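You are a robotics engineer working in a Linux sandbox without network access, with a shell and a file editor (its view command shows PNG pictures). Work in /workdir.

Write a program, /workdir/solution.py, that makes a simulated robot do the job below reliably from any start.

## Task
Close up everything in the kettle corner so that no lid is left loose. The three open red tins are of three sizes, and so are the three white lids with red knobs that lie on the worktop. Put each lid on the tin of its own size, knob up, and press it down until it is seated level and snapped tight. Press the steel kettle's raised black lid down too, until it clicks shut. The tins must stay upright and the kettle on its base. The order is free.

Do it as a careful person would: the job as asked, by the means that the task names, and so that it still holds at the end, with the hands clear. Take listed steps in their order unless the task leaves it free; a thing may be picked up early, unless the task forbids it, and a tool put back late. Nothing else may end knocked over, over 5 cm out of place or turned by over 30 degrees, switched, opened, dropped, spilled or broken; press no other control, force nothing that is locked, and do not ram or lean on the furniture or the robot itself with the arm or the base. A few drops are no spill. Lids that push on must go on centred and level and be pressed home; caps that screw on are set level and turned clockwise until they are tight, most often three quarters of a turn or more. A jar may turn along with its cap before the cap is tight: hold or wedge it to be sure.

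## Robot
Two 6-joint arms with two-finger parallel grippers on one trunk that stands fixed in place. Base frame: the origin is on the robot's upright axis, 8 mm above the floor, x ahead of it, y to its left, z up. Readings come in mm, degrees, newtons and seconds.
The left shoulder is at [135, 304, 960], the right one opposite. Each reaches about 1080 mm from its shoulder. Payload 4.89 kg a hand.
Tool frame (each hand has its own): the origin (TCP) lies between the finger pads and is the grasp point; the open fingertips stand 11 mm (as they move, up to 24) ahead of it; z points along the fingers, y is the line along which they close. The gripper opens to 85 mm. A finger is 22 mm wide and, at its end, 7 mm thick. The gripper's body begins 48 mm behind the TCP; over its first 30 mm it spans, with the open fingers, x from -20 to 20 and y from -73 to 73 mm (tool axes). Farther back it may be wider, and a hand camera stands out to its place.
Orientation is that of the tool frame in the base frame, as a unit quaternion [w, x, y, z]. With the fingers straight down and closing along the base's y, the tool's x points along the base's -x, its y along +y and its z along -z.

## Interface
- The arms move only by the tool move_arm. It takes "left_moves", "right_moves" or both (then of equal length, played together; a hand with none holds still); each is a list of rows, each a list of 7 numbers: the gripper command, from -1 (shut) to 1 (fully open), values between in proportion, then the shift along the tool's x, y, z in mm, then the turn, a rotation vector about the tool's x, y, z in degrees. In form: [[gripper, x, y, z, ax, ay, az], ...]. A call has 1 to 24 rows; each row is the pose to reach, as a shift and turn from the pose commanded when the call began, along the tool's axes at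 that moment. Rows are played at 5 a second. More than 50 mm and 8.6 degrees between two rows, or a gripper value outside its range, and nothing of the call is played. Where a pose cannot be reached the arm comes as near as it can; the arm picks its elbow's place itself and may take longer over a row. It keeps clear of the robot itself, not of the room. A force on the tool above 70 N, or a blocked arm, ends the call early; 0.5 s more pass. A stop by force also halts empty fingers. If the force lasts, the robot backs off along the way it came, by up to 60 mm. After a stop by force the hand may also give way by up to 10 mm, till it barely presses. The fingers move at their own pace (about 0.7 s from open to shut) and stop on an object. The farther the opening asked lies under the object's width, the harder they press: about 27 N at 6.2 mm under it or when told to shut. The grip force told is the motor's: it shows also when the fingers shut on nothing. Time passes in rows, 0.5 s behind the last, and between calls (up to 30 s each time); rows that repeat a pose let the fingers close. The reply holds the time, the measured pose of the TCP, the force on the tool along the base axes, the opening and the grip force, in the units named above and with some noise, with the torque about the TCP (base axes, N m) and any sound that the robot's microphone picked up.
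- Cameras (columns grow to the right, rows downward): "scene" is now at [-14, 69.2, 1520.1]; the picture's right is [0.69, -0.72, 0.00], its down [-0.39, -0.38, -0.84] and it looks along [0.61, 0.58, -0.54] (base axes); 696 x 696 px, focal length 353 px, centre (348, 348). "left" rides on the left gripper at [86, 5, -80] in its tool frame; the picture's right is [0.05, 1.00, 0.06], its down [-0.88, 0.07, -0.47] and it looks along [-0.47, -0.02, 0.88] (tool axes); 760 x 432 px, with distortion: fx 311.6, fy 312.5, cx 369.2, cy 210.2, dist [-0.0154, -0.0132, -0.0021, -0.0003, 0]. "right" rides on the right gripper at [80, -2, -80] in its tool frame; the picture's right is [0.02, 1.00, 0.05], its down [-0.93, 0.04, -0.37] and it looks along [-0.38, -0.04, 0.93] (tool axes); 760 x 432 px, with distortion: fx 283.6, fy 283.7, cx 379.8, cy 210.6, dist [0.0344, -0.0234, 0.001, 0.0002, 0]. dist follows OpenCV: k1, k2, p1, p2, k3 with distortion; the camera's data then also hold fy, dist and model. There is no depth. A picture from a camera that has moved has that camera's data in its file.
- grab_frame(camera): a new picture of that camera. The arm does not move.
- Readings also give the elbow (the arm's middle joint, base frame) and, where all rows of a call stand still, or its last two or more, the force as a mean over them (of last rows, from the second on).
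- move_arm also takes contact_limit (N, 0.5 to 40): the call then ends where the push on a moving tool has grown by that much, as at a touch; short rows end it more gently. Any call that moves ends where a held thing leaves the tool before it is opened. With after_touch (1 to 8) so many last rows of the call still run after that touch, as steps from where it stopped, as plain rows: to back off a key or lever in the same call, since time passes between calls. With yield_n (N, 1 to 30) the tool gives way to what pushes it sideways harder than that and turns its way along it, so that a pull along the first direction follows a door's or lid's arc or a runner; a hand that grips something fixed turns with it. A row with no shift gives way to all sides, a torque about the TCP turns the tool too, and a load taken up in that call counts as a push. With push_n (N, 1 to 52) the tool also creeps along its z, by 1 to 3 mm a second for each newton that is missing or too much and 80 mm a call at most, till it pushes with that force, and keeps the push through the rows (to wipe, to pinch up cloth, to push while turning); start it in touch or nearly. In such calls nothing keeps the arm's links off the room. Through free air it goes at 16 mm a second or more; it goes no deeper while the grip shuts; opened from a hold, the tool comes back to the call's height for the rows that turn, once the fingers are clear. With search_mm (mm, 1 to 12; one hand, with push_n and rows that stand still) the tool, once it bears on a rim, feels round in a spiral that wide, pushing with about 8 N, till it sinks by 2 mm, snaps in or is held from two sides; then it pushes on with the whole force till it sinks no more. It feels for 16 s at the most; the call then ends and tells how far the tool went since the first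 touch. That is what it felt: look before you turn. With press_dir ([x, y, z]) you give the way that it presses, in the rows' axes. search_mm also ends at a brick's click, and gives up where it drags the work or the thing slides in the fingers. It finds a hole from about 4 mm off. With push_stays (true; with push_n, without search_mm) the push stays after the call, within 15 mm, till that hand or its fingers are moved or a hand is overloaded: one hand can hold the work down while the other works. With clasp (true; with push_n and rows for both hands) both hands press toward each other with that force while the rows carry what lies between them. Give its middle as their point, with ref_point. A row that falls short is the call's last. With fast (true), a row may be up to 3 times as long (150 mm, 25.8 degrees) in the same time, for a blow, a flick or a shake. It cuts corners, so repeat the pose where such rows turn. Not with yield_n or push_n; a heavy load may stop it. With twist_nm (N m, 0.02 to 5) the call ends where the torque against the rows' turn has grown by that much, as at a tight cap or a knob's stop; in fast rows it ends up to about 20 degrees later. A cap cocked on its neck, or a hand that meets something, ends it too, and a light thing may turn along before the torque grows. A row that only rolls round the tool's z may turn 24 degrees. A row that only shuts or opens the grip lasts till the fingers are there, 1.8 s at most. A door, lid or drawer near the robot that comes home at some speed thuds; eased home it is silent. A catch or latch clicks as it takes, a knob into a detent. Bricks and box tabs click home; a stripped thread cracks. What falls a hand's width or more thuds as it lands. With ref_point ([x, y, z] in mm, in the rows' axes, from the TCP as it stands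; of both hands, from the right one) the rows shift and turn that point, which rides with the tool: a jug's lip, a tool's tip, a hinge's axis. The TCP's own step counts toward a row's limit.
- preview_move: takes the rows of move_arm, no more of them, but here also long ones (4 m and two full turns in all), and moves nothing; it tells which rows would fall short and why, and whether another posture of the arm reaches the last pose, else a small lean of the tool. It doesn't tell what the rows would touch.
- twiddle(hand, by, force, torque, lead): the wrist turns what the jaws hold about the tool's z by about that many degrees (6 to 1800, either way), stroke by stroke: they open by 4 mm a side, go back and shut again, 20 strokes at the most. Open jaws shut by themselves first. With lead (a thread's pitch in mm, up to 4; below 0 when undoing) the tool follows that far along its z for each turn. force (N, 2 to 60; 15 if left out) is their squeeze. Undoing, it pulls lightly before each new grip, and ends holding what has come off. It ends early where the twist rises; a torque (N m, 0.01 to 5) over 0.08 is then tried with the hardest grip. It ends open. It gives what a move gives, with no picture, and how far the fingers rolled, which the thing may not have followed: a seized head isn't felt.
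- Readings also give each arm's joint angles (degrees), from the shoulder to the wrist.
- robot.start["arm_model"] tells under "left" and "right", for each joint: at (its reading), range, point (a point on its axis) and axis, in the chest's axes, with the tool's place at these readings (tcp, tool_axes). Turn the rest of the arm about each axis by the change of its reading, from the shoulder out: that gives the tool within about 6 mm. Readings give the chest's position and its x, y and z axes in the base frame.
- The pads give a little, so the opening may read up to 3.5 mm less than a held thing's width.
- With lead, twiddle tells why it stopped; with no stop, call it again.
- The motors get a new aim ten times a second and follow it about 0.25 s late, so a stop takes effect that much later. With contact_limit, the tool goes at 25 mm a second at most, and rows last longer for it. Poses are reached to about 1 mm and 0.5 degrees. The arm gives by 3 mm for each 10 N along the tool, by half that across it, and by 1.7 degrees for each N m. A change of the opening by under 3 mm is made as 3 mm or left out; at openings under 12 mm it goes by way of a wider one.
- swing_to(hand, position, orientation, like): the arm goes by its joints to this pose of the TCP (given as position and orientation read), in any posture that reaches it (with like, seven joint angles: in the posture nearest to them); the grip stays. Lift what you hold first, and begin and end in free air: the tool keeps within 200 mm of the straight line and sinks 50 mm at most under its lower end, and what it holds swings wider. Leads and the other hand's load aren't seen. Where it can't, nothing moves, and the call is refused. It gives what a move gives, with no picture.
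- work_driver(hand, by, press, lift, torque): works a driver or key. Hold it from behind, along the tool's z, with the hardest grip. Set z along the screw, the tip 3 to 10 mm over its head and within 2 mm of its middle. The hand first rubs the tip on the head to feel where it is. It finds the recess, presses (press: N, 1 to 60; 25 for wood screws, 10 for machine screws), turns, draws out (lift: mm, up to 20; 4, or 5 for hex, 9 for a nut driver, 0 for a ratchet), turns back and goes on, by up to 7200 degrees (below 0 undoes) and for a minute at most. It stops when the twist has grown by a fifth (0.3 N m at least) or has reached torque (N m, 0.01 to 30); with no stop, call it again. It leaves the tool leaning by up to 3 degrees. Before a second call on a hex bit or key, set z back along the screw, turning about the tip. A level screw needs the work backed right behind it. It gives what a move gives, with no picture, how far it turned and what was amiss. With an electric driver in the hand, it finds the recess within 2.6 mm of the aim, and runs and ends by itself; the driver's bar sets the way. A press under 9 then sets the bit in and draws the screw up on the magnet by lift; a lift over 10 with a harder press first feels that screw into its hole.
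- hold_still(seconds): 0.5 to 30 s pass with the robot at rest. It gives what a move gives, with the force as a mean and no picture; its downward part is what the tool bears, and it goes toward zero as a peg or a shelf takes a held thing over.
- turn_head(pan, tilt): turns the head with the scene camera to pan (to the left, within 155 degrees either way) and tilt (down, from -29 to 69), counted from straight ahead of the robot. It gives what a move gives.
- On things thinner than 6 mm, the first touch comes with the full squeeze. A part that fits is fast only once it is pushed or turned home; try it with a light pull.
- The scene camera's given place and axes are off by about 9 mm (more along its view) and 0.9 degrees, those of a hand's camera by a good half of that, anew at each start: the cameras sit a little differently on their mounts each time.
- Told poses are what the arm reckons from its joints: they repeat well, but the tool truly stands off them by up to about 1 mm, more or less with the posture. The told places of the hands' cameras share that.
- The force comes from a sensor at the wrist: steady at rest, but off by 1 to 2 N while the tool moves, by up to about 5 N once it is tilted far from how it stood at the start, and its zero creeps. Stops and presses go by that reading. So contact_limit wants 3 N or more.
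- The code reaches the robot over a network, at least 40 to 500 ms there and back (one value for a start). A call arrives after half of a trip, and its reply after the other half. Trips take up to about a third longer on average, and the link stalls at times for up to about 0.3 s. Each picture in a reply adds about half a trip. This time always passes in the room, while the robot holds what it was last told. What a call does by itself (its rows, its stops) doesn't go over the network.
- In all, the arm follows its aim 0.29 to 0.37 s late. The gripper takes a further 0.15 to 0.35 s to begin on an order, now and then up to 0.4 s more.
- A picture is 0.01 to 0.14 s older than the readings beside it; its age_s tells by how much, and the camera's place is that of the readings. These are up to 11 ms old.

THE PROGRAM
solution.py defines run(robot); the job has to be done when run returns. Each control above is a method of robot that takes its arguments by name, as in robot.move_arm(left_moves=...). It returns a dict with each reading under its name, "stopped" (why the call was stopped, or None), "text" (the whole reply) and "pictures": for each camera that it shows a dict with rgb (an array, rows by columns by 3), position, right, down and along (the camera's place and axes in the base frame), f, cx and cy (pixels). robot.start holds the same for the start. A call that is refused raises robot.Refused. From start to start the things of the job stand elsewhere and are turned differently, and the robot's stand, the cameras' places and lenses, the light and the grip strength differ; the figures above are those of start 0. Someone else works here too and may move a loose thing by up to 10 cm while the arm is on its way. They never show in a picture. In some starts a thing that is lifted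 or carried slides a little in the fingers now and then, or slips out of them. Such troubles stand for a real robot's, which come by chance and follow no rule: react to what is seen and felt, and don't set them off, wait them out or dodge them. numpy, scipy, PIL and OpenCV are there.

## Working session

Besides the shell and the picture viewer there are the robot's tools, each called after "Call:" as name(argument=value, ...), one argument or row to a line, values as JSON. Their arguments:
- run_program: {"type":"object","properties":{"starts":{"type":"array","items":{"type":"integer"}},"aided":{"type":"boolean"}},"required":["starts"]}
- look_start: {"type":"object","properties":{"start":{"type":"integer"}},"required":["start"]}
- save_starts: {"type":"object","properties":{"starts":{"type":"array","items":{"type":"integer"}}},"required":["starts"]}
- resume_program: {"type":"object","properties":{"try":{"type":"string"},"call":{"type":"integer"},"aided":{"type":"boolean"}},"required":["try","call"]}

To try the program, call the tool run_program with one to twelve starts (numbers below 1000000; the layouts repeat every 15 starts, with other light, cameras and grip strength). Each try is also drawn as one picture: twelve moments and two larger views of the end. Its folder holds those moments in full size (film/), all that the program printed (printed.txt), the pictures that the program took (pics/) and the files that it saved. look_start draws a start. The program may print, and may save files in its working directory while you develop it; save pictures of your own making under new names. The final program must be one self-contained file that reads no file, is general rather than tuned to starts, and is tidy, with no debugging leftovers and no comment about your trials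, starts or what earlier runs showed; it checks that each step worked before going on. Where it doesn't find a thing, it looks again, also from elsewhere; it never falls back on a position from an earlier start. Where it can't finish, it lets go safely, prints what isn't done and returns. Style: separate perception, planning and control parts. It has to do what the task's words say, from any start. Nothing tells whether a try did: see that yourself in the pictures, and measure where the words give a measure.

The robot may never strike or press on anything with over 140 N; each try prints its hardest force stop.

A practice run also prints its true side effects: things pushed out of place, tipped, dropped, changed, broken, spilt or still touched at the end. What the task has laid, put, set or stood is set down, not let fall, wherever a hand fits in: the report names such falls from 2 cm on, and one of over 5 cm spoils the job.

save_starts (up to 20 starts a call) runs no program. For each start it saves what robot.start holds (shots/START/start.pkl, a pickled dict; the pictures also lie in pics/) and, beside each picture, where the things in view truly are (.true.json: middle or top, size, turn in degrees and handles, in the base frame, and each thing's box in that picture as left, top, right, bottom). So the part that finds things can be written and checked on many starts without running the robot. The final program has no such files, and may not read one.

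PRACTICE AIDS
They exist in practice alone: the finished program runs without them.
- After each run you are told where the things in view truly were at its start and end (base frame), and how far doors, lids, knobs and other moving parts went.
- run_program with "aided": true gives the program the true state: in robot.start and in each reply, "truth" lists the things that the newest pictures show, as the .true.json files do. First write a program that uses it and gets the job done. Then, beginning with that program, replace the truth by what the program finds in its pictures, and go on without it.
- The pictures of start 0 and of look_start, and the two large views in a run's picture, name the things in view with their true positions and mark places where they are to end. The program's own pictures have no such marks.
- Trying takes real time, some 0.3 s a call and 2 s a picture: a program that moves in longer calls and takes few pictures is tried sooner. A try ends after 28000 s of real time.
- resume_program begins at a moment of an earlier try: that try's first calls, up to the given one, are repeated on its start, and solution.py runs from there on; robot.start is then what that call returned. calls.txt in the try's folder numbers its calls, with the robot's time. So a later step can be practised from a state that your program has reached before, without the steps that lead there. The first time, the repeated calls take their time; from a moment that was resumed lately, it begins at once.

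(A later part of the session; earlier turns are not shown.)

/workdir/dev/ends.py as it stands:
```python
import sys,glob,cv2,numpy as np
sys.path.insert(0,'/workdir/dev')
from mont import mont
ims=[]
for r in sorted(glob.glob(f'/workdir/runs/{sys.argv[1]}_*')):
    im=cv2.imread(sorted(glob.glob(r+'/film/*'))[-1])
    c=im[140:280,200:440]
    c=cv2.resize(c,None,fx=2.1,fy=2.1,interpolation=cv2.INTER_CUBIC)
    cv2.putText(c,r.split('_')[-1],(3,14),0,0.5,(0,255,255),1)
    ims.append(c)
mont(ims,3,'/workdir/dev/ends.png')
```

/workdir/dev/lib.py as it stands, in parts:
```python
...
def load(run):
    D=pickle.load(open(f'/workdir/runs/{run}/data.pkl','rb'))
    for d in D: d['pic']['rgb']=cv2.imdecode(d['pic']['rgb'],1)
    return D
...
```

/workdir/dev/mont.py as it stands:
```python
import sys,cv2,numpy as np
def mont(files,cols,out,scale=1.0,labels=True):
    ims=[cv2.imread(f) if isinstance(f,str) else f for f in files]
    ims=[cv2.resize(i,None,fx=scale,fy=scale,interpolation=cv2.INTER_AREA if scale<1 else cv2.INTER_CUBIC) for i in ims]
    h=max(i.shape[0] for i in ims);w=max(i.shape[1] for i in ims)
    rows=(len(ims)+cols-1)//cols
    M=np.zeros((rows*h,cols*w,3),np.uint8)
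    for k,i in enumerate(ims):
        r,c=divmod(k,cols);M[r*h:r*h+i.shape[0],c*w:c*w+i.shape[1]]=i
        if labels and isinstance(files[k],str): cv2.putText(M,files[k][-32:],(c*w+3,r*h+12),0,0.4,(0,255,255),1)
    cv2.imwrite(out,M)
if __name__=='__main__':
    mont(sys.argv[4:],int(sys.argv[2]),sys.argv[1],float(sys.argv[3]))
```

Call:
run_program(
  starts=[212,213,214,1000,2001,3002,4003,5004,6005,7006,8007,9008],
)

```text
start 212: the program ran to its end; ended at 218 s after 118 calls; force stops 0; side effects: none; picture: runs/022_start212/film.png
truly, at the start (base frame, mm): tea tin middle [823.0, -69.0, 953.0], turned 175.0 degrees; salt tin middle [800.0, 173.0, 945.0], turned 87.0 degrees; sugar tin middle [657.0, -371.0, 960.0], turned -23.0 degrees; kettle lid middle [992.0, -112.0, 1181.0], turned to 82.0 degrees (shut 0.0, open 82.0)
truly, at the end (base frame, mm): tea tin middle [822.0, -69.0, 953.0], turned 175.0 degrees; salt tin middle [798.0, 172.0, 945.0], turned 86.0 degrees; sugar tin middle [657.0, -371.0, 960.0], turned -23.0 degrees; kettle lid middle [1019.0, -153.0, 1125.0], turned to -0.0 degrees (shut 0.0, open 82.0); sugar tin lid middle [657.0, -371.0, 1035.0], turned -140.0 degrees
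truly, parts that move: kettle lid turns from 0 (shut) to 82 (open) degrees: 82 at the start, -0 to 82 on the way, -0 at the end; coffee maker lid turns from 0 (shut) to 95 (open) degrees: -0 at the start, -0 to -0 on the way, -0 at the end; kettle switch turns from 0 (shut) to 14 (open) degrees: 0 at the start, 0 to 0 on the way, 0 at the end; coffee maker switch turns from -18 (shut) to 18 (open) degrees: -18 at the start, -18 to -18 on the way, -18 at the end; top cutlery unit drawer slides from 0 (shut) to 475 (open) mm: 0 at the start, 0 to 0 on the way, 0 at the end; second cutlery unit drawer slides from 0 (shut) to 475 (open) mm: 0 at the start, 0 to 0 on the way, 0 at the end; toaster cancel button slides from 0 (shut) to 2 (open) mm: -0 at the start, -0 to -0 on the way, -0 at the end; front right hob knob turns from 0 (shut) to 180 (open) degrees: 0 at the start, 0 to 0 on the way, 0 at the end
Closed the kettle.
Closed the tin of about 100 mm.
Closed the tin of about 90 mm.
Closed the tin of about 80 mm.
Everything is closed.

start 213: the program ran to its end; ended at 211 s after 105 calls; force stops 0; side effects: none; picture: runs/022_start213/film.png
truly, at the start (base frame, mm): tea tin middle [607.0, 541.0, 959.0], turned -139.0 degrees; salt tin middle [411.0, 761.0, 951.0], turned -102.0 degrees; sugar tin middle [671.0, 396.0, 966.0], turned 131.0 degrees; kettle lid middle [636.0, 749.0, 1187.0], turned to 82.0 degrees (shut 0.0, open 82.0); sugar tin lid middle [487.0, 483.0, 920.0], turned 179.0 degrees
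truly, at the end (base frame, mm): tea tin middle [608.0, 540.0, 959.0], turned -139.0 degrees; salt tin middle [411.0, 761.0, 951.0], turned -102.0 degrees; sugar tin middle [672.0, 395.0, 966.0], turned 131.0 degrees; kettle lid middle [685.0, 746.0, 1131.0], turned to -0.0 degrees (shut 0.0, open 82.0); sugar tin lid middle [672.0, 395.0, 1041.0], turned 179.0 degrees
truly, parts that move: kettle lid turns from 0 (shut) to 82 (open) degrees: 82 at the start, -0 to 82 on the way, -0 at the end; coffee maker lid turns from 0 (shut) to 95 (open) degrees: -0 at the start, -0 to -0 on the way, -0 at the end; kettle switch turns from 0 (shut) to 14 (open) degrees: 0 at the start, 0 to 0 on the way, 0 at the end; coffee maker switch turns from -18 (shut) to 18 (open) degrees: -18 at the start, -18 to -18 on the way, -18 at the end; top cutlery unit drawer slides from 0 (shut) to 475 (open) mm: 0 at the start, 0 to 0 on the way, 0 at the end; second cutlery unit drawer slides from 0 (shut) to 475 (open) mm: 0 at the start, 0 to 0 on the way, 0 at the end; toaster cancel button slides from 0 (shut) to 2 (open) mm: -0 at the start, -0 to -0 on the way, -0 at the end; toaster browning dial turns from 0 (shut) to 250 (open) degrees: 100 at the start, 100 to 100 on the way, 100 at the end
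Closed the kettle.
Closed the tin of about 100 mm.
Closed the tin of about 90 mm.
Closed the tin of about 80 mm.
Everything is closed.

start 214: the program ran to its end; ended at 302 s after 122 calls; force stops 0; side effects: none; picture: runs/022_start214/film.png
truly, at the start (base frame, mm): tea tin middle [834.0, 166.0, 958.0], turned -174.0 degrees; salt tin middle [874.0, 361.0, 951.0], turned -36.0 degrees; sugar tin middle [764.0, -204.0, 966.0], turned -86.0 degrees; kettle lid middle [1008.0, 154.0, 1187.0], turned to 82.0 degrees (shut 0.0, open 82.0)
truly, at the end (base frame, mm): tea tin middle [832.0, 166.0, 958.0], turned -174.0 degrees; salt tin middle [874.0, 360.0, 951.0], turned -36.0 degrees; sugar tin middle [763.0, -203.0, 966.0], turned -86.0 degrees; kettle lid middle [1042.0, 118.0, 1131.0], turned to -0.0 degrees (shut 0.0, open 82.0)
truly, parts that move: kettle lid turns from 0 (shut) to 82 (open) degrees: 82 at the start, -0 to 82 on the way, -0 at the end; kettle switch turns from 0 (shut) to 14 (open) degrees: 0 at the start, 0 to 0 on the way, 0 at the end; top cutlery unit drawer slides from 0 (shut) to 475 (open) mm: 0 at the start, 0 to 0 on the way, 0 at the end; coffee maker lid turns from 0 (shut) to 95 (open) degrees: -0 at the start, -0 to -0 on the way, -0 at the end; coffee maker switch turns from -18 (shut) to 18 (open) degrees: -18 at the start, -18 to -18 on the way, -18 at the end; second cutlery unit drawer slides from 0 (shut) to 475 (open) mm: 0 at the start, 0 to 0 on the way, 0 at the end; toaster browning dial turns from 0 (shut) to 250 (open) degrees: 100 at the start, 100 to 100 on the way, 100 at the end; toaster lever slides from 0 (shut) to 72 (open) mm: -0 at the start, -0 to -0 on the way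, -0 at the end
Closed the kettle.
Closed the tin of about 100 mm.
Closed the tin of about 90 mm.
Closed the tin of about 80 mm.
Everything is closed.

start 1000: the program ran to its end; ended at 282 s after 127 calls; force stops 0; side effects: none; picture: runs/022_start1000/film.png
truly, at the start (base frame, mm): tea tin middle [808.0, -90.0, 958.0], turned 166.0 degrees; salt tin middle [901.0, 126.0, 950.0], turned -95.0 degrees; sugar tin middle [698.0, -419.0, 965.0], turned -76.0 degrees; kettle lid middle [987.0, -103.0, 1186.0], turned to 82.0 degrees (shut 0.0, open 82.0)
truly, at the end (base frame, mm): tea tin middle [807.0, -90.0, 958.0], turned 166.0 degrees; salt tin middle [861.0, 112.0, 950.0], turned -97.0 degrees; sugar tin middle [698.0, -419.0, 965.0], turned -76.0 degrees; kettle lid middle [1012.0, -145.0, 1130.0], turned to -0.0 degrees (shut 0.0, open 82.0)
truly, parts that move: kettle lid turns from 0 (shut) to 82 (open) degrees: 82 at the start, -0 to 82 on the way, -0 at the end; coffee maker lid turns from 0 (shut) to 95 (open) degrees: -0 at the start, -0 to -0 on the way, -0 at the end; kettle switch turns from 0 (shut) to 14 (open) degrees: 0 at the start, 0 to 0 on the way, 0 at the end; coffee maker switch turns from -18 (shut) to 18 (open) degrees: -18 at the start, -18 to -18 on the way, -18 at the end; top cutlery unit drawer slides from 0 (shut) to 475 (open) mm: 0 at the start, 0 to 0 on the way, 0 at the end; second cutlery unit drawer slides from 0 (shut) to 475 (open) mm: 0 at the start, 0 to 0 on the way, 0 at the end; toaster cancel button slides from 0 (shut) to 2 (open) mm: -0 at the start, -0 to -0 on the way, -0 at the end; toaster browning dial turns from 0 (shut) to 250 (open) degrees: 100 at the start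, 100 to 100 on the way, 100 at the end
Closed the kettle.
Closed the tin of about 100 mm.
Closed the tin of about 90 mm.
Closed the tin of about 80 mm.
Everything is closed.

start 2001: the program ran to its end; ended at 232 s after 118 calls; force stops 0; side effects: none; picture: runs/022_start2001/film.png
truly, at the start (base frame, mm): tea tin middle [845.0, -126.0, 969.0], turned 179.0 degrees; salt tin middle [872.0, 95.0, 962.0], turned 104.0 degrees; sugar tin middle [729.0, -422.0, 977.0], turned -41.0 degrees; kettle lid middle [1017.0, -159.0, 1198.0], turned to 82.0 degrees (shut 0.0, open 82.0)
truly, at the end (base frame, mm): tea tin middle [844.0, -127.0, 969.0], turned 178.0 degrees; salt tin middle [869.0, 96.0, 962.0], turned 104.0 degrees; sugar tin middle [730.0, -422.0, 977.0], turned -41.0 degrees; kettle lid middle [1046.0, -198.0, 1142.0], turned to -0.0 degrees (shut 0.0, open 82.0)
truly, parts that move: kettle lid turns from 0 (shut) to 82 (open) degrees: 82 at the start, -0 to 82 on the way, -0 at the end; front right hob knob turns from 0 (shut) to 180 (open) degrees: 0 at the start, 0 to 0 on the way, 0 at the end; kettle switch turns from 0 (shut) to 14 (open) degrees: 0 at the start, 0 to 0 on the way, 0 at the end; top cutlery unit drawer slides from 0 (shut) to 475 (open) mm: 0 at the start, 0 to 0 on the way, 0 at the end; coffee maker lid turns from 0 (shut) to 95 (open) degrees: -0 at the start, -0 to -0 on the way, -0 at the end; coffee maker switch turns from -18 (shut) to 18 (open) degrees: -18 at the start, -18 to -18 on the way, -18 at the end; second cutlery unit drawer slides from 0 (shut) to 475 (open) mm: 0 at the start, 0 to 0 on the way, 0 at the end; back right hob knob turns from 0 (shut) to 180 (open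) degrees: 0 at the start, 0 to 0 on the way, 0 at the end
Closed the kettle.
Closed the tin of about 100 mm.
Closed the tin of about 90 mm.
Closed the tin of about 80 mm.
Everything is closed.

start 3002: the program ran to its end; ended at 250 s after 122 calls; force stops 0; side effects: none; picture: runs/022_start3002/film.png
truly, at the start (base frame, mm): tea tin middle [823.0, -69.0, 953.0], turned 175.0 degrees; salt tin middle [800.0, 173.0, 945.0], turned 87.0 degrees; sugar tin middle [657.0, -371.0, 960.0], turned -23.0 degrees; kettle lid middle [992.0, -112.0, 1181.0], turned to 82.0 degrees (shut 0.0, open 82.0)
truly, at the end (base frame, mm): tea tin middle [822.0, -69.0, 953.0], turned 176.0 degrees; salt tin middle [798.0, 171.0, 945.0], turned 82.0 degrees; sugar tin middle [656.0, -371.0, 960.0], turned -22.0 degrees; kettle lid middle [1019.0, -153.0, 1125.0], turned to -0.0 degrees (shut 0.0, open 82.0); sugar tin lid middle [656.0, -371.0, 1035.0], turned -140.0 degrees
truly, parts that move: kettle lid turns from 0 (shut) to 82 (open) degrees: 82 at the start, -0 to 82 on the way, -0 at the end; coffee maker lid turns from 0 (shut) to 95 (open) degrees: -0 at the start, -0 to -0 on the way, -0 at the end; kettle switch turns from 0 (shut) to 14 (open) degrees: 0 at the start, 0 to 0 on the way, 0 at the end; coffee maker switch turns from -18 (shut) to 18 (open) degrees: -18 at the start, -18 to -18 on the way, -18 at the end; top cutlery unit drawer slides from 0 (shut) to 475 (open) mm: 0 at the start, 0 to 0 on the way, 0 at the end; second cutlery unit drawer slides from 0 (shut) to 475 (open) mm: 0 at the start, 0 to 0 on the way, 0 at the end; toaster cancel button slides from 0 (shut) to 2 (open) mm: -0 at the start, -0 to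 -0 on the way, -0 at the end; toaster browning dial turns from 0 (shut) to 250 (open) degrees: 100 at the start, 100 to 100 on the way, 100 at the end
Closed the kettle.
Closed the tin of about 100 mm.
Closed the tin of about 90 mm.
Closed the tin of about 80 mm.
Everything is closed.

start 4003: the program ran to its end; ended at 282 s after 150 calls; force stops 0; side effects: none; picture: runs/022_start4003/film.png
truly, at the start (base frame, mm): tea tin middle [815.0, -96.0, 968.0], turned 175.0 degrees; salt tin middle [827.0, 128.0, 960.0], turned -101.0 degrees; sugar tin middle [625.0, -410.0, 975.0], turned -11.0 degrees; kettle lid middle [984.0, -141.0, 1196.0], turned to 82.0 degrees (shut 0.0, open 82.0)
truly, at the end (base frame, mm): tea tin middle [814.0, -96.0, 968.0], turned 175.0 degrees; salt tin middle [828.0, 127.0, 960.0], turned -101.0 degrees; sugar tin middle [625.0, -409.0, 975.0], turned -11.0 degrees; kettle lid middle [1010.0, -182.0, 1140.0], turned to -0.0 degrees (shut 0.0, open 82.0); sugar tin lid middle [625.0, -409.0, 1049.0], turned -144.0 degrees
truly, parts that move: kettle lid turns from 0 (shut) to 82 (open) degrees: 82 at the start, -0 to 82 on the way, -0 at the end; coffee maker lid turns from 0 (shut) to 95 (open) degrees: -0 at the start, -0 to -0 on the way, -0 at the end; kettle switch turns from 0 (shut) to 14 (open) degrees: 0 at the start, 0 to 0 on the way, 0 at the end; coffee maker switch turns from -18 (shut) to 18 (open) degrees: -18 at the start, -18 to -18 on the way, -18 at the end; top cutlery unit drawer slides from 0 (shut) to 475 (open) mm: 0 at the start, 0 to 0 on the way, 0 at the end; second cutlery unit drawer slides from 0 (shut) to 475 (open) mm: 0 at the start, 0 to 0 on the way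, 0 at the end; toaster cancel button slides from 0 (shut) to 2 (open) mm: -0 at the start, -0 to -0 on the way, -0 at the end; toaster browning dial turns from 0 (shut) to 250 (open) degrees: 100 at the start, 100 to 100 on the way, 100 at the end
Closed the kettle.
Closed the tin of about 100 mm.
While closing the tin of about 90 mm: the lid slipped out of the fingers.
Closed the tin of about 90 mm.
Closed the tin of about 80 mm.
Everything is closed.

start 5004: the program ran to its end; ended at 242 s after 121 calls; force stops 0; side effects: none; picture: runs/022_start5004/film.png
truly, at the start (base frame, mm): tea tin middle [804.0, 17.0, 964.0], turned 177.0 degrees; salt tin middle [813.0, 167.0, 956.0], turned 36.0 degrees; sugar tin middle [699.0, -393.0, 971.0], turned -159.0 degrees; kettle lid middle [982.0, -72.0, 1192.0], turned to 82.0 degrees (shut 0.0, open 82.0)
truly, at the end (base frame, mm): tea tin middle [803.0, 15.0, 964.0], turned 176.0 degrees; salt tin middle [813.0, 166.0, 956.0], turned 35.0 degrees; sugar tin middle [698.0, -393.0, 971.0], turned -160.0 degrees; kettle lid middle [1011.0, -111.0, 1136.0], turned to -0.0 degrees (shut 0.0, open 82.0)
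truly, parts that move: kettle lid turns from 0 (shut) to 82 (open) degrees: 82 at the start, -0 to 82 on the way, -0 at the end; coffee maker lid turns from 0 (shut) to 95 (open) degrees: -0 at the start, -0 to -0 on the way, -0 at the end; kettle switch turns from 0 (shut) to 14 (open) degrees: 0 at the start, 0 to 0 on the way, 0 at the end; top cutlery unit drawer slides from 0 (shut) to 475 (open) mm: 0 at the start, 0 to 0 on the way, 0 at the end; coffee maker switch turns from -18 (shut) to 18 (open) degrees: -18 at the start, -18 to -18 on the way, -18 at the end; second cutlery unit drawer slides from 0 (shut) to 475 (open) mm: 0 at the start, 0 to 0 on the way, 0 at the end; toaster cancel button slides from 0 (shut) to 2 (open) mm: -0 at the start, -0 to -0 on the way, -0 at the end; toaster browning dial turns from 0 (shut) to 250 (open) degrees: 100 at the start, 100 to 100 on the way, 100 at the end
Closed the kettle.
Closed the tin of about 100 mm.
Closed the tin of about 90 mm.
Closed the tin of about 80 mm.
Everything is closed.

start 6005: the program ran to its end; ended at 232 s after 106 calls; force stops 0; side effects: none; picture: runs/022_start6005/film.png
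truly, at the start (base frame, mm): tea tin middle [587.0, -547.0, 956.0], turned 149.0 degrees; salt tin middle [719.0, -337.0, 948.0], turned -56.0 degrees; sugar tin middle [408.0, -673.0, 963.0], turned -45.0 degrees; kettle lid middle [718.0, -659.0, 1184.0], turned to 82.0 degrees (shut 0.0, open 82.0)
truly, at the end (base frame, mm): tea tin middle [587.0, -545.0, 956.0], turned 151.0 degrees; salt tin middle [718.0, -337.0, 948.0], turned -56.0 degrees; sugar tin middle [407.0, -673.0, 963.0], turned -45.0 degrees; kettle lid middle [716.0, -707.0, 1128.0], turned to -0.0 degrees (shut 0.0, open 82.0); tea tin lid middle [587.0, -545.0, 1023.0], turned 115.0 degrees
truly, parts that move: kettle lid turns from 0 (shut) to 82 (open) degrees: 82 at the start, -0 to 82 on the way, -0 at the end; coffee maker lid turns from 0 (shut) to 95 (open) degrees: -0 at the start, -0 to -0 on the way, -0 at the end; kettle switch turns from 0 (shut) to 14 (open) degrees: 0 at the start, 0 to 0 on the way, 0 at the end; front right hob knob turns from 0 (shut) to 180 (open) degrees: 0 at the start, 0 to 0 on the way, 0 at the end; coffee maker switch turns from -18 (shut) to 18 (open) degrees: -18 at the start, -18 to -18 on the way, -18 at the end; top cutlery unit drawer slides from 0 (shut) to 475 (open) mm: 0 at the start, 0 to 0 on the way, 0 at the end; second cutlery unit drawer slides from 0 (shut) to 475 (open) mm: 0 at the start, 0 to 0 on the way, 0 at the end; back right hob knob turns from 0 (shut) to 180 (open) degrees: 0 at the start, 0 to 0 on the way, 0 at the end
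Closed the kettle.
Closed the tin of about 100 mm.
Closed the tin of about 90 mm.
Closed the tin of about 80 mm.
Everything is closed.

start 7006: the program ran to its end; ended at 234 s after 118 calls; force stops 0; side effects: none; picture: runs/022_start7006/film.png
truly, at the start (base frame, mm): tea tin middle [803.0, -117.0, 969.0], turned 173.0 degrees; salt tin middle [742.0, 127.0, 961.0], turned 86.0 degrees; sugar tin middle [707.0, -405.0, 976.0], turned -137.0 degrees; kettle lid middle [971.0, -167.0, 1197.0], turned to 82.0 degrees (shut 0.0, open 82.0)
truly, at the end (base frame, mm): tea tin middle [802.0, -117.0, 969.0], turned 173.0 degrees; salt tin middle [742.0, 127.0, 961.0], turned 86.0 degrees; sugar tin middle [707.0, -405.0, 976.0], turned -137.0 degrees; kettle lid middle [996.0, -208.0, 1141.0], turned to -0.0 degrees (shut 0.0, open 82.0)
truly, parts that move: kettle lid turns from 0 (shut) to 82 (open) degrees: 82 at the start, -0 to 82 on the way, -0 at the end; coffee maker lid turns from 0 (shut) to 95 (open) degrees: -0 at the start, -0 to -0 on the way, -0 at the end; kettle switch turns from 0 (shut) to 14 (open) degrees: 0 at the start, 0 to 0 on the way, 0 at the end; top cutlery unit drawer slides from 0 (shut) to 475 (open) mm: 0 at the start, 0 to 0 on the way, 0 at the end; coffee maker switch turns from -18 (shut) to 18 (open) degrees: -18 at the start, -18 to -18 on the way, -18 at the end; second cutlery unit drawer slides from 0 (shut) to 475 (open) mm: 0 at the start, 0 to 0 on the way, 0 at the end; toaster browning dial turns from 0 (shut) to 250 (open) degrees: 100 at the start, 100 to 100 on the way, 100 at the end; toaster lever slides from 0 (shut) to 72 (open) mm: -0 at the start, -0 to -0 on the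 way, -0 at the end
Closed the kettle.
Closed the tin of about 100 mm.
Closed the tin of about 90 mm.
Closed the tin of about 80 mm.
Everything is closed.

start 8007: the program ran to its end; ended at 233 s after 118 calls; force stops 0; side effects: none; picture: runs/022_start8007/film.png
truly, at the start (base frame, mm): tea tin middle [806.0, -38.0, 963.0], turned -167.0 degrees; salt tin middle [831.0, 138.0, 955.0], turned -53.0 degrees; sugar tin middle [709.0, -276.0, 970.0], turned -6.0 degrees; kettle lid middle [986.0, -47.0, 1191.0], turned to 82.0 degrees (shut 0.0, open 82.0)
truly, at the end (base frame, mm): tea tin middle [805.0, -38.0, 963.0], turned -167.0 degrees; salt tin middle [831.0, 138.0, 955.0], turned -53.0 degrees; sugar tin middle [708.0, -276.0, 970.0], turned -7.0 degrees; kettle lid middle [1015.0, -86.0, 1135.0], turned to -0.0 degrees (shut 0.0, open 82.0)
truly, parts that move: kettle lid turns from 0 (shut) to 82 (open) degrees: 82 at the start, -0 to 82 on the way, -0 at the end; kettle switch turns from 0 (shut) to 14 (open) degrees: 0 at the start, 0 to 0 on the way, 0 at the end; top cutlery unit drawer slides from 0 (shut) to 475 (open) mm: 0 at the start, 0 to 0 on the way, 0 at the end; coffee maker lid turns from 0 (shut) to 95 (open) degrees: -0 at the start, -0 to -0 on the way, -0 at the end; coffee maker switch turns from -18 (shut) to 18 (open) degrees: -18 at the start, -18 to -18 on the way, -18 at the end; second cutlery unit drawer slides from 0 (shut) to 475 (open) mm: 0 at the start, 0 to 0 on the way, 0 at the end; toaster cancel button slides from 0 (shut) to 2 (open) mm: -0 at the start, -0 to -0 on the way, -0 at the end; front right hob knob turns from 0 (shut) to 180 (open) degrees: 0 at the start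, 0 to 0 on the way, 0 at the end
Closed the kettle.
Closed the tin of about 100 mm.
Closed the tin of about 90 mm.
Closed the tin of about 80 mm.
Everything is closed.

start 9008: the program ran to its end; ended at 280 s after 121 calls; force stops 0; side effects: none; picture: runs/022_start9008/film.png
truly, at the start (base frame, mm): tea tin middle [807.0, -156.0, 968.0], turned -2.0 degrees; salt tin middle [684.0, 112.0, 961.0], turned 88.0 degrees; sugar tin middle [722.0, -300.0, 976.0], turned 88.0 degrees; kettle lid middle [985.0, -154.0, 1197.0], turned to 82.0 degrees (shut 0.0, open 82.0)
truly, at the end (base frame, mm): tea tin middle [806.0, -156.0, 968.0], turned -2.0 degrees; salt tin middle [684.0, 112.0, 961.0], turned 88.0 degrees; sugar tin middle [721.0, -300.0, 976.0], turned 88.0 degrees; kettle lid middle [1010.0, -195.0, 1141.0], turned to -0.0 degrees (shut 0.0, open 82.0)
truly, parts that move: kettle lid turns from 0 (shut) to 82 (open) degrees: 82 at the start, -0 to 82 on the way, -0 at the end; coffee maker lid turns from 0 (shut) to 95 (open) degrees: -0 at the start, -0 to -0 on the way, -0 at the end; kettle switch turns from 0 (shut) to 14 (open) degrees: 0 at the start, 0 to 0 on the way, 0 at the end; coffee maker switch turns from -18 (shut) to 18 (open) degrees: -18 at the start, -18 to -18 on the way, -18 at the end; top cutlery unit drawer slides from 0 (shut) to 475 (open) mm: 0 at the start, 0 to 0 on the way, 0 at the end; second cutlery unit drawer slides from 0 (shut) to 475 (open) mm: 0 at the start, 0 to 0 on the way, 0 at the end; front right hob knob turns from 0 (shut) to 180 (open) degrees: 0 at the start, 0 to 0 on the way, 0 at the end; back right hob knob turns from 0 (shut) to 180 (open) degrees: 0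 at the start, 0 to 0 on the way, 0 at the end
Closed the kettle.
Closed the tin of about 100 mm.
Closed the tin of about 90 mm.
Closed the tin of about 80 mm.
Everything is closed.
```

```bash
cd /workdir; cp solution.py dev/solution_v2.py; python3 dev/ends.py 022; ls runs/022_start4003/pics/*.png | xargs -n1 basename | tr '\n' ' '; sed -n 50,80p runs/022_start4003/calls.txt | tr '\n' ';'
```

```text
000_left.png 000_right.png 000_scene.png 005_right.png 007_right.png 010_right.png 012_right.png 015_right.png 017_right.png 020_right.png 038_right.png 042_right.png 048_right.png 052_right.png 055_right.png 065_right.png 069_right.png 073_right.png 079_right.png 087_right.png 089_right.png 092_right.png 094_right.png 096_right.png 099_right.png 104_right.png 108_right.png 113_right.png 118_right.png 121_right.png 131_right.png 136_left.png 138_left.png 140_left.png 143_left.png 145_left.png 147_left.png 152_left.png 155_left.png 161_left.png 165_left.png 169_left.png 179_left.png 50 104.1 s move_arm;51 104.1 s grab_frame;52 109.0 s move_arm;53 111.3 s move_arm;54 111.4 s grab_frame;55 112.9 s move_arm;56 117.8 s move_arm;57 117.9 s grab_frame;58 119.1 s move_arm;59 122.1 s move_arm;60 123.2 s move_arm;61 125.3 s move_arm;62 125.4 s grab_frame;63 126.7 s move_arm;64 128.6 s move_arm;65 130.2 s move_arm;66 131.6 s move_arm;67 135.3 s move_arm;68 137.0 s move_arm;69 137.1 s grab_frame;70 140.2 s move_arm;71 140.3 s grab_frame;72 143.0 s move_arm;73 143.1 s grab_frame;74 145.4 s move_arm;75 145.5 s grab_frame;76 148.2 s move_arm;77 148.2 s grab_frame;78 150.8 s move_arm;79 150.8 s grab_frame;80 156.4 s move_arm;
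```

View /workdir/dev/ends.png

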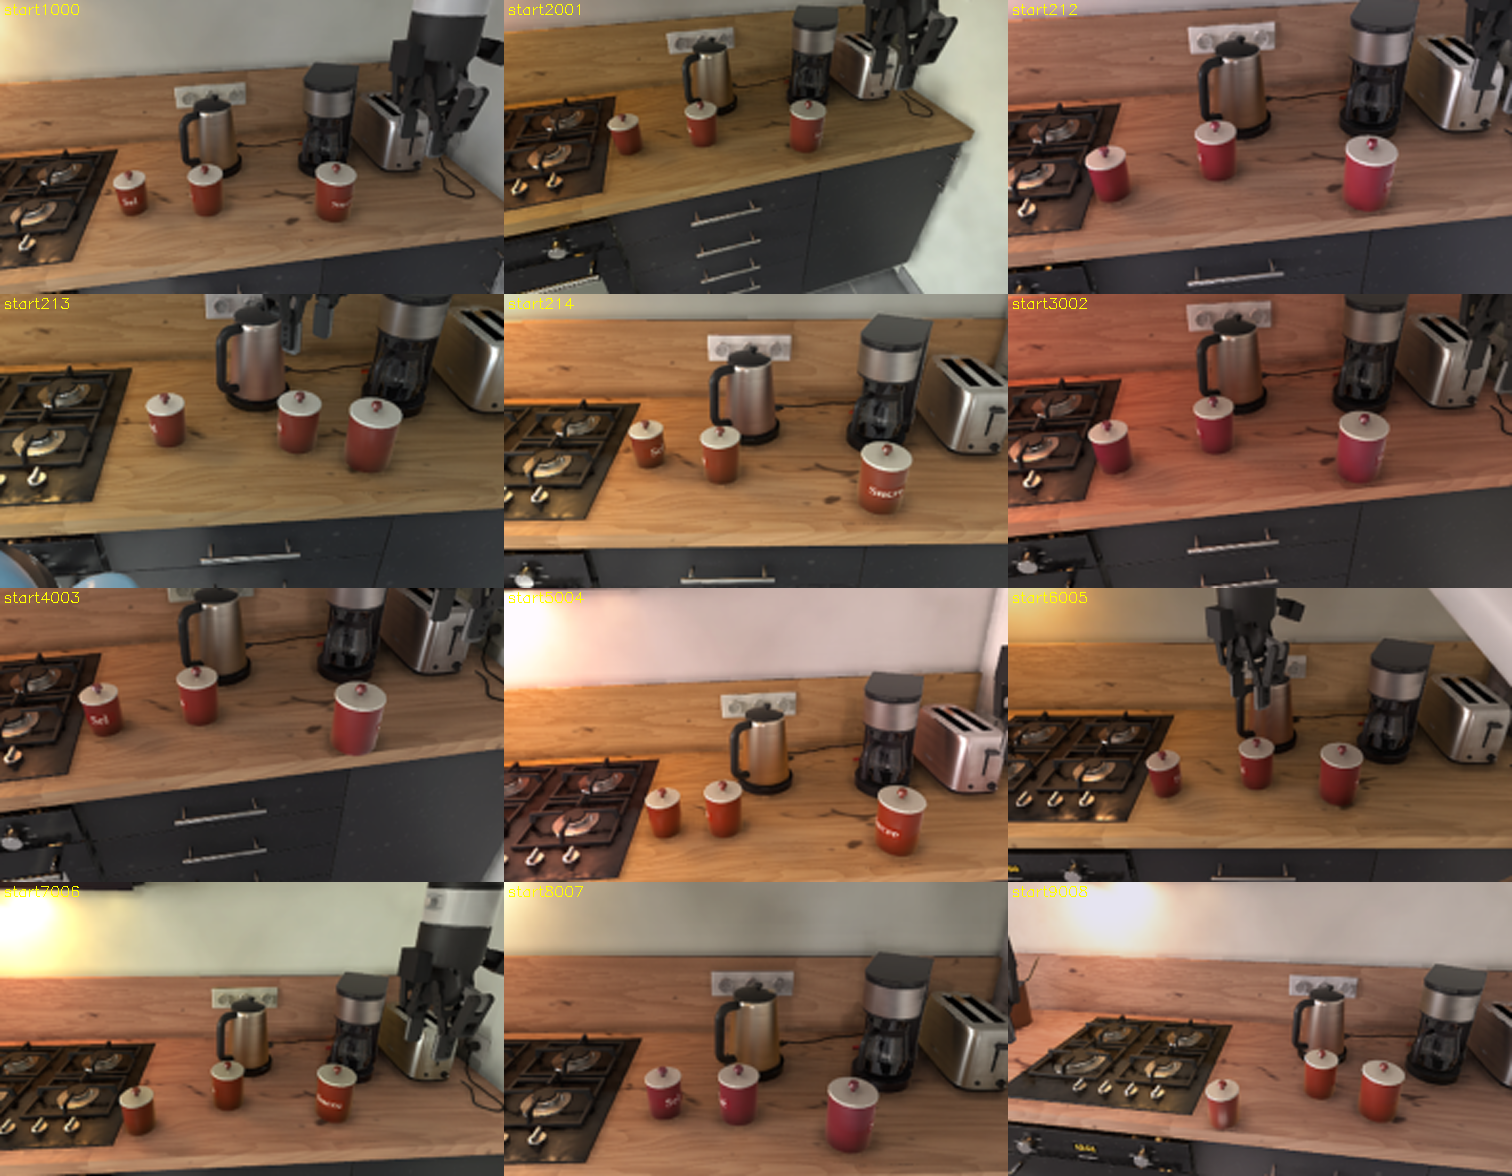

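```bash
cd /workdir && python3 dev/mont.py dev/m.png 3 0.55 runs/022_start4003/pics/{069,079,104}_right.png; python3 - <<'E'
import json
for n in ('069','079','104','113'): print(n,json.load(open(f'/workdir/runs/022_start4003/pics/{n}_right.json'))['position'])
E
```

```text
069 [743.0, 2.7, 1182.7]
079 [742.5, 1.8, 1053.8]
104 [760.0, 20.0, 1183.2]
113 [760.9, 18.5, 1053.6]
```

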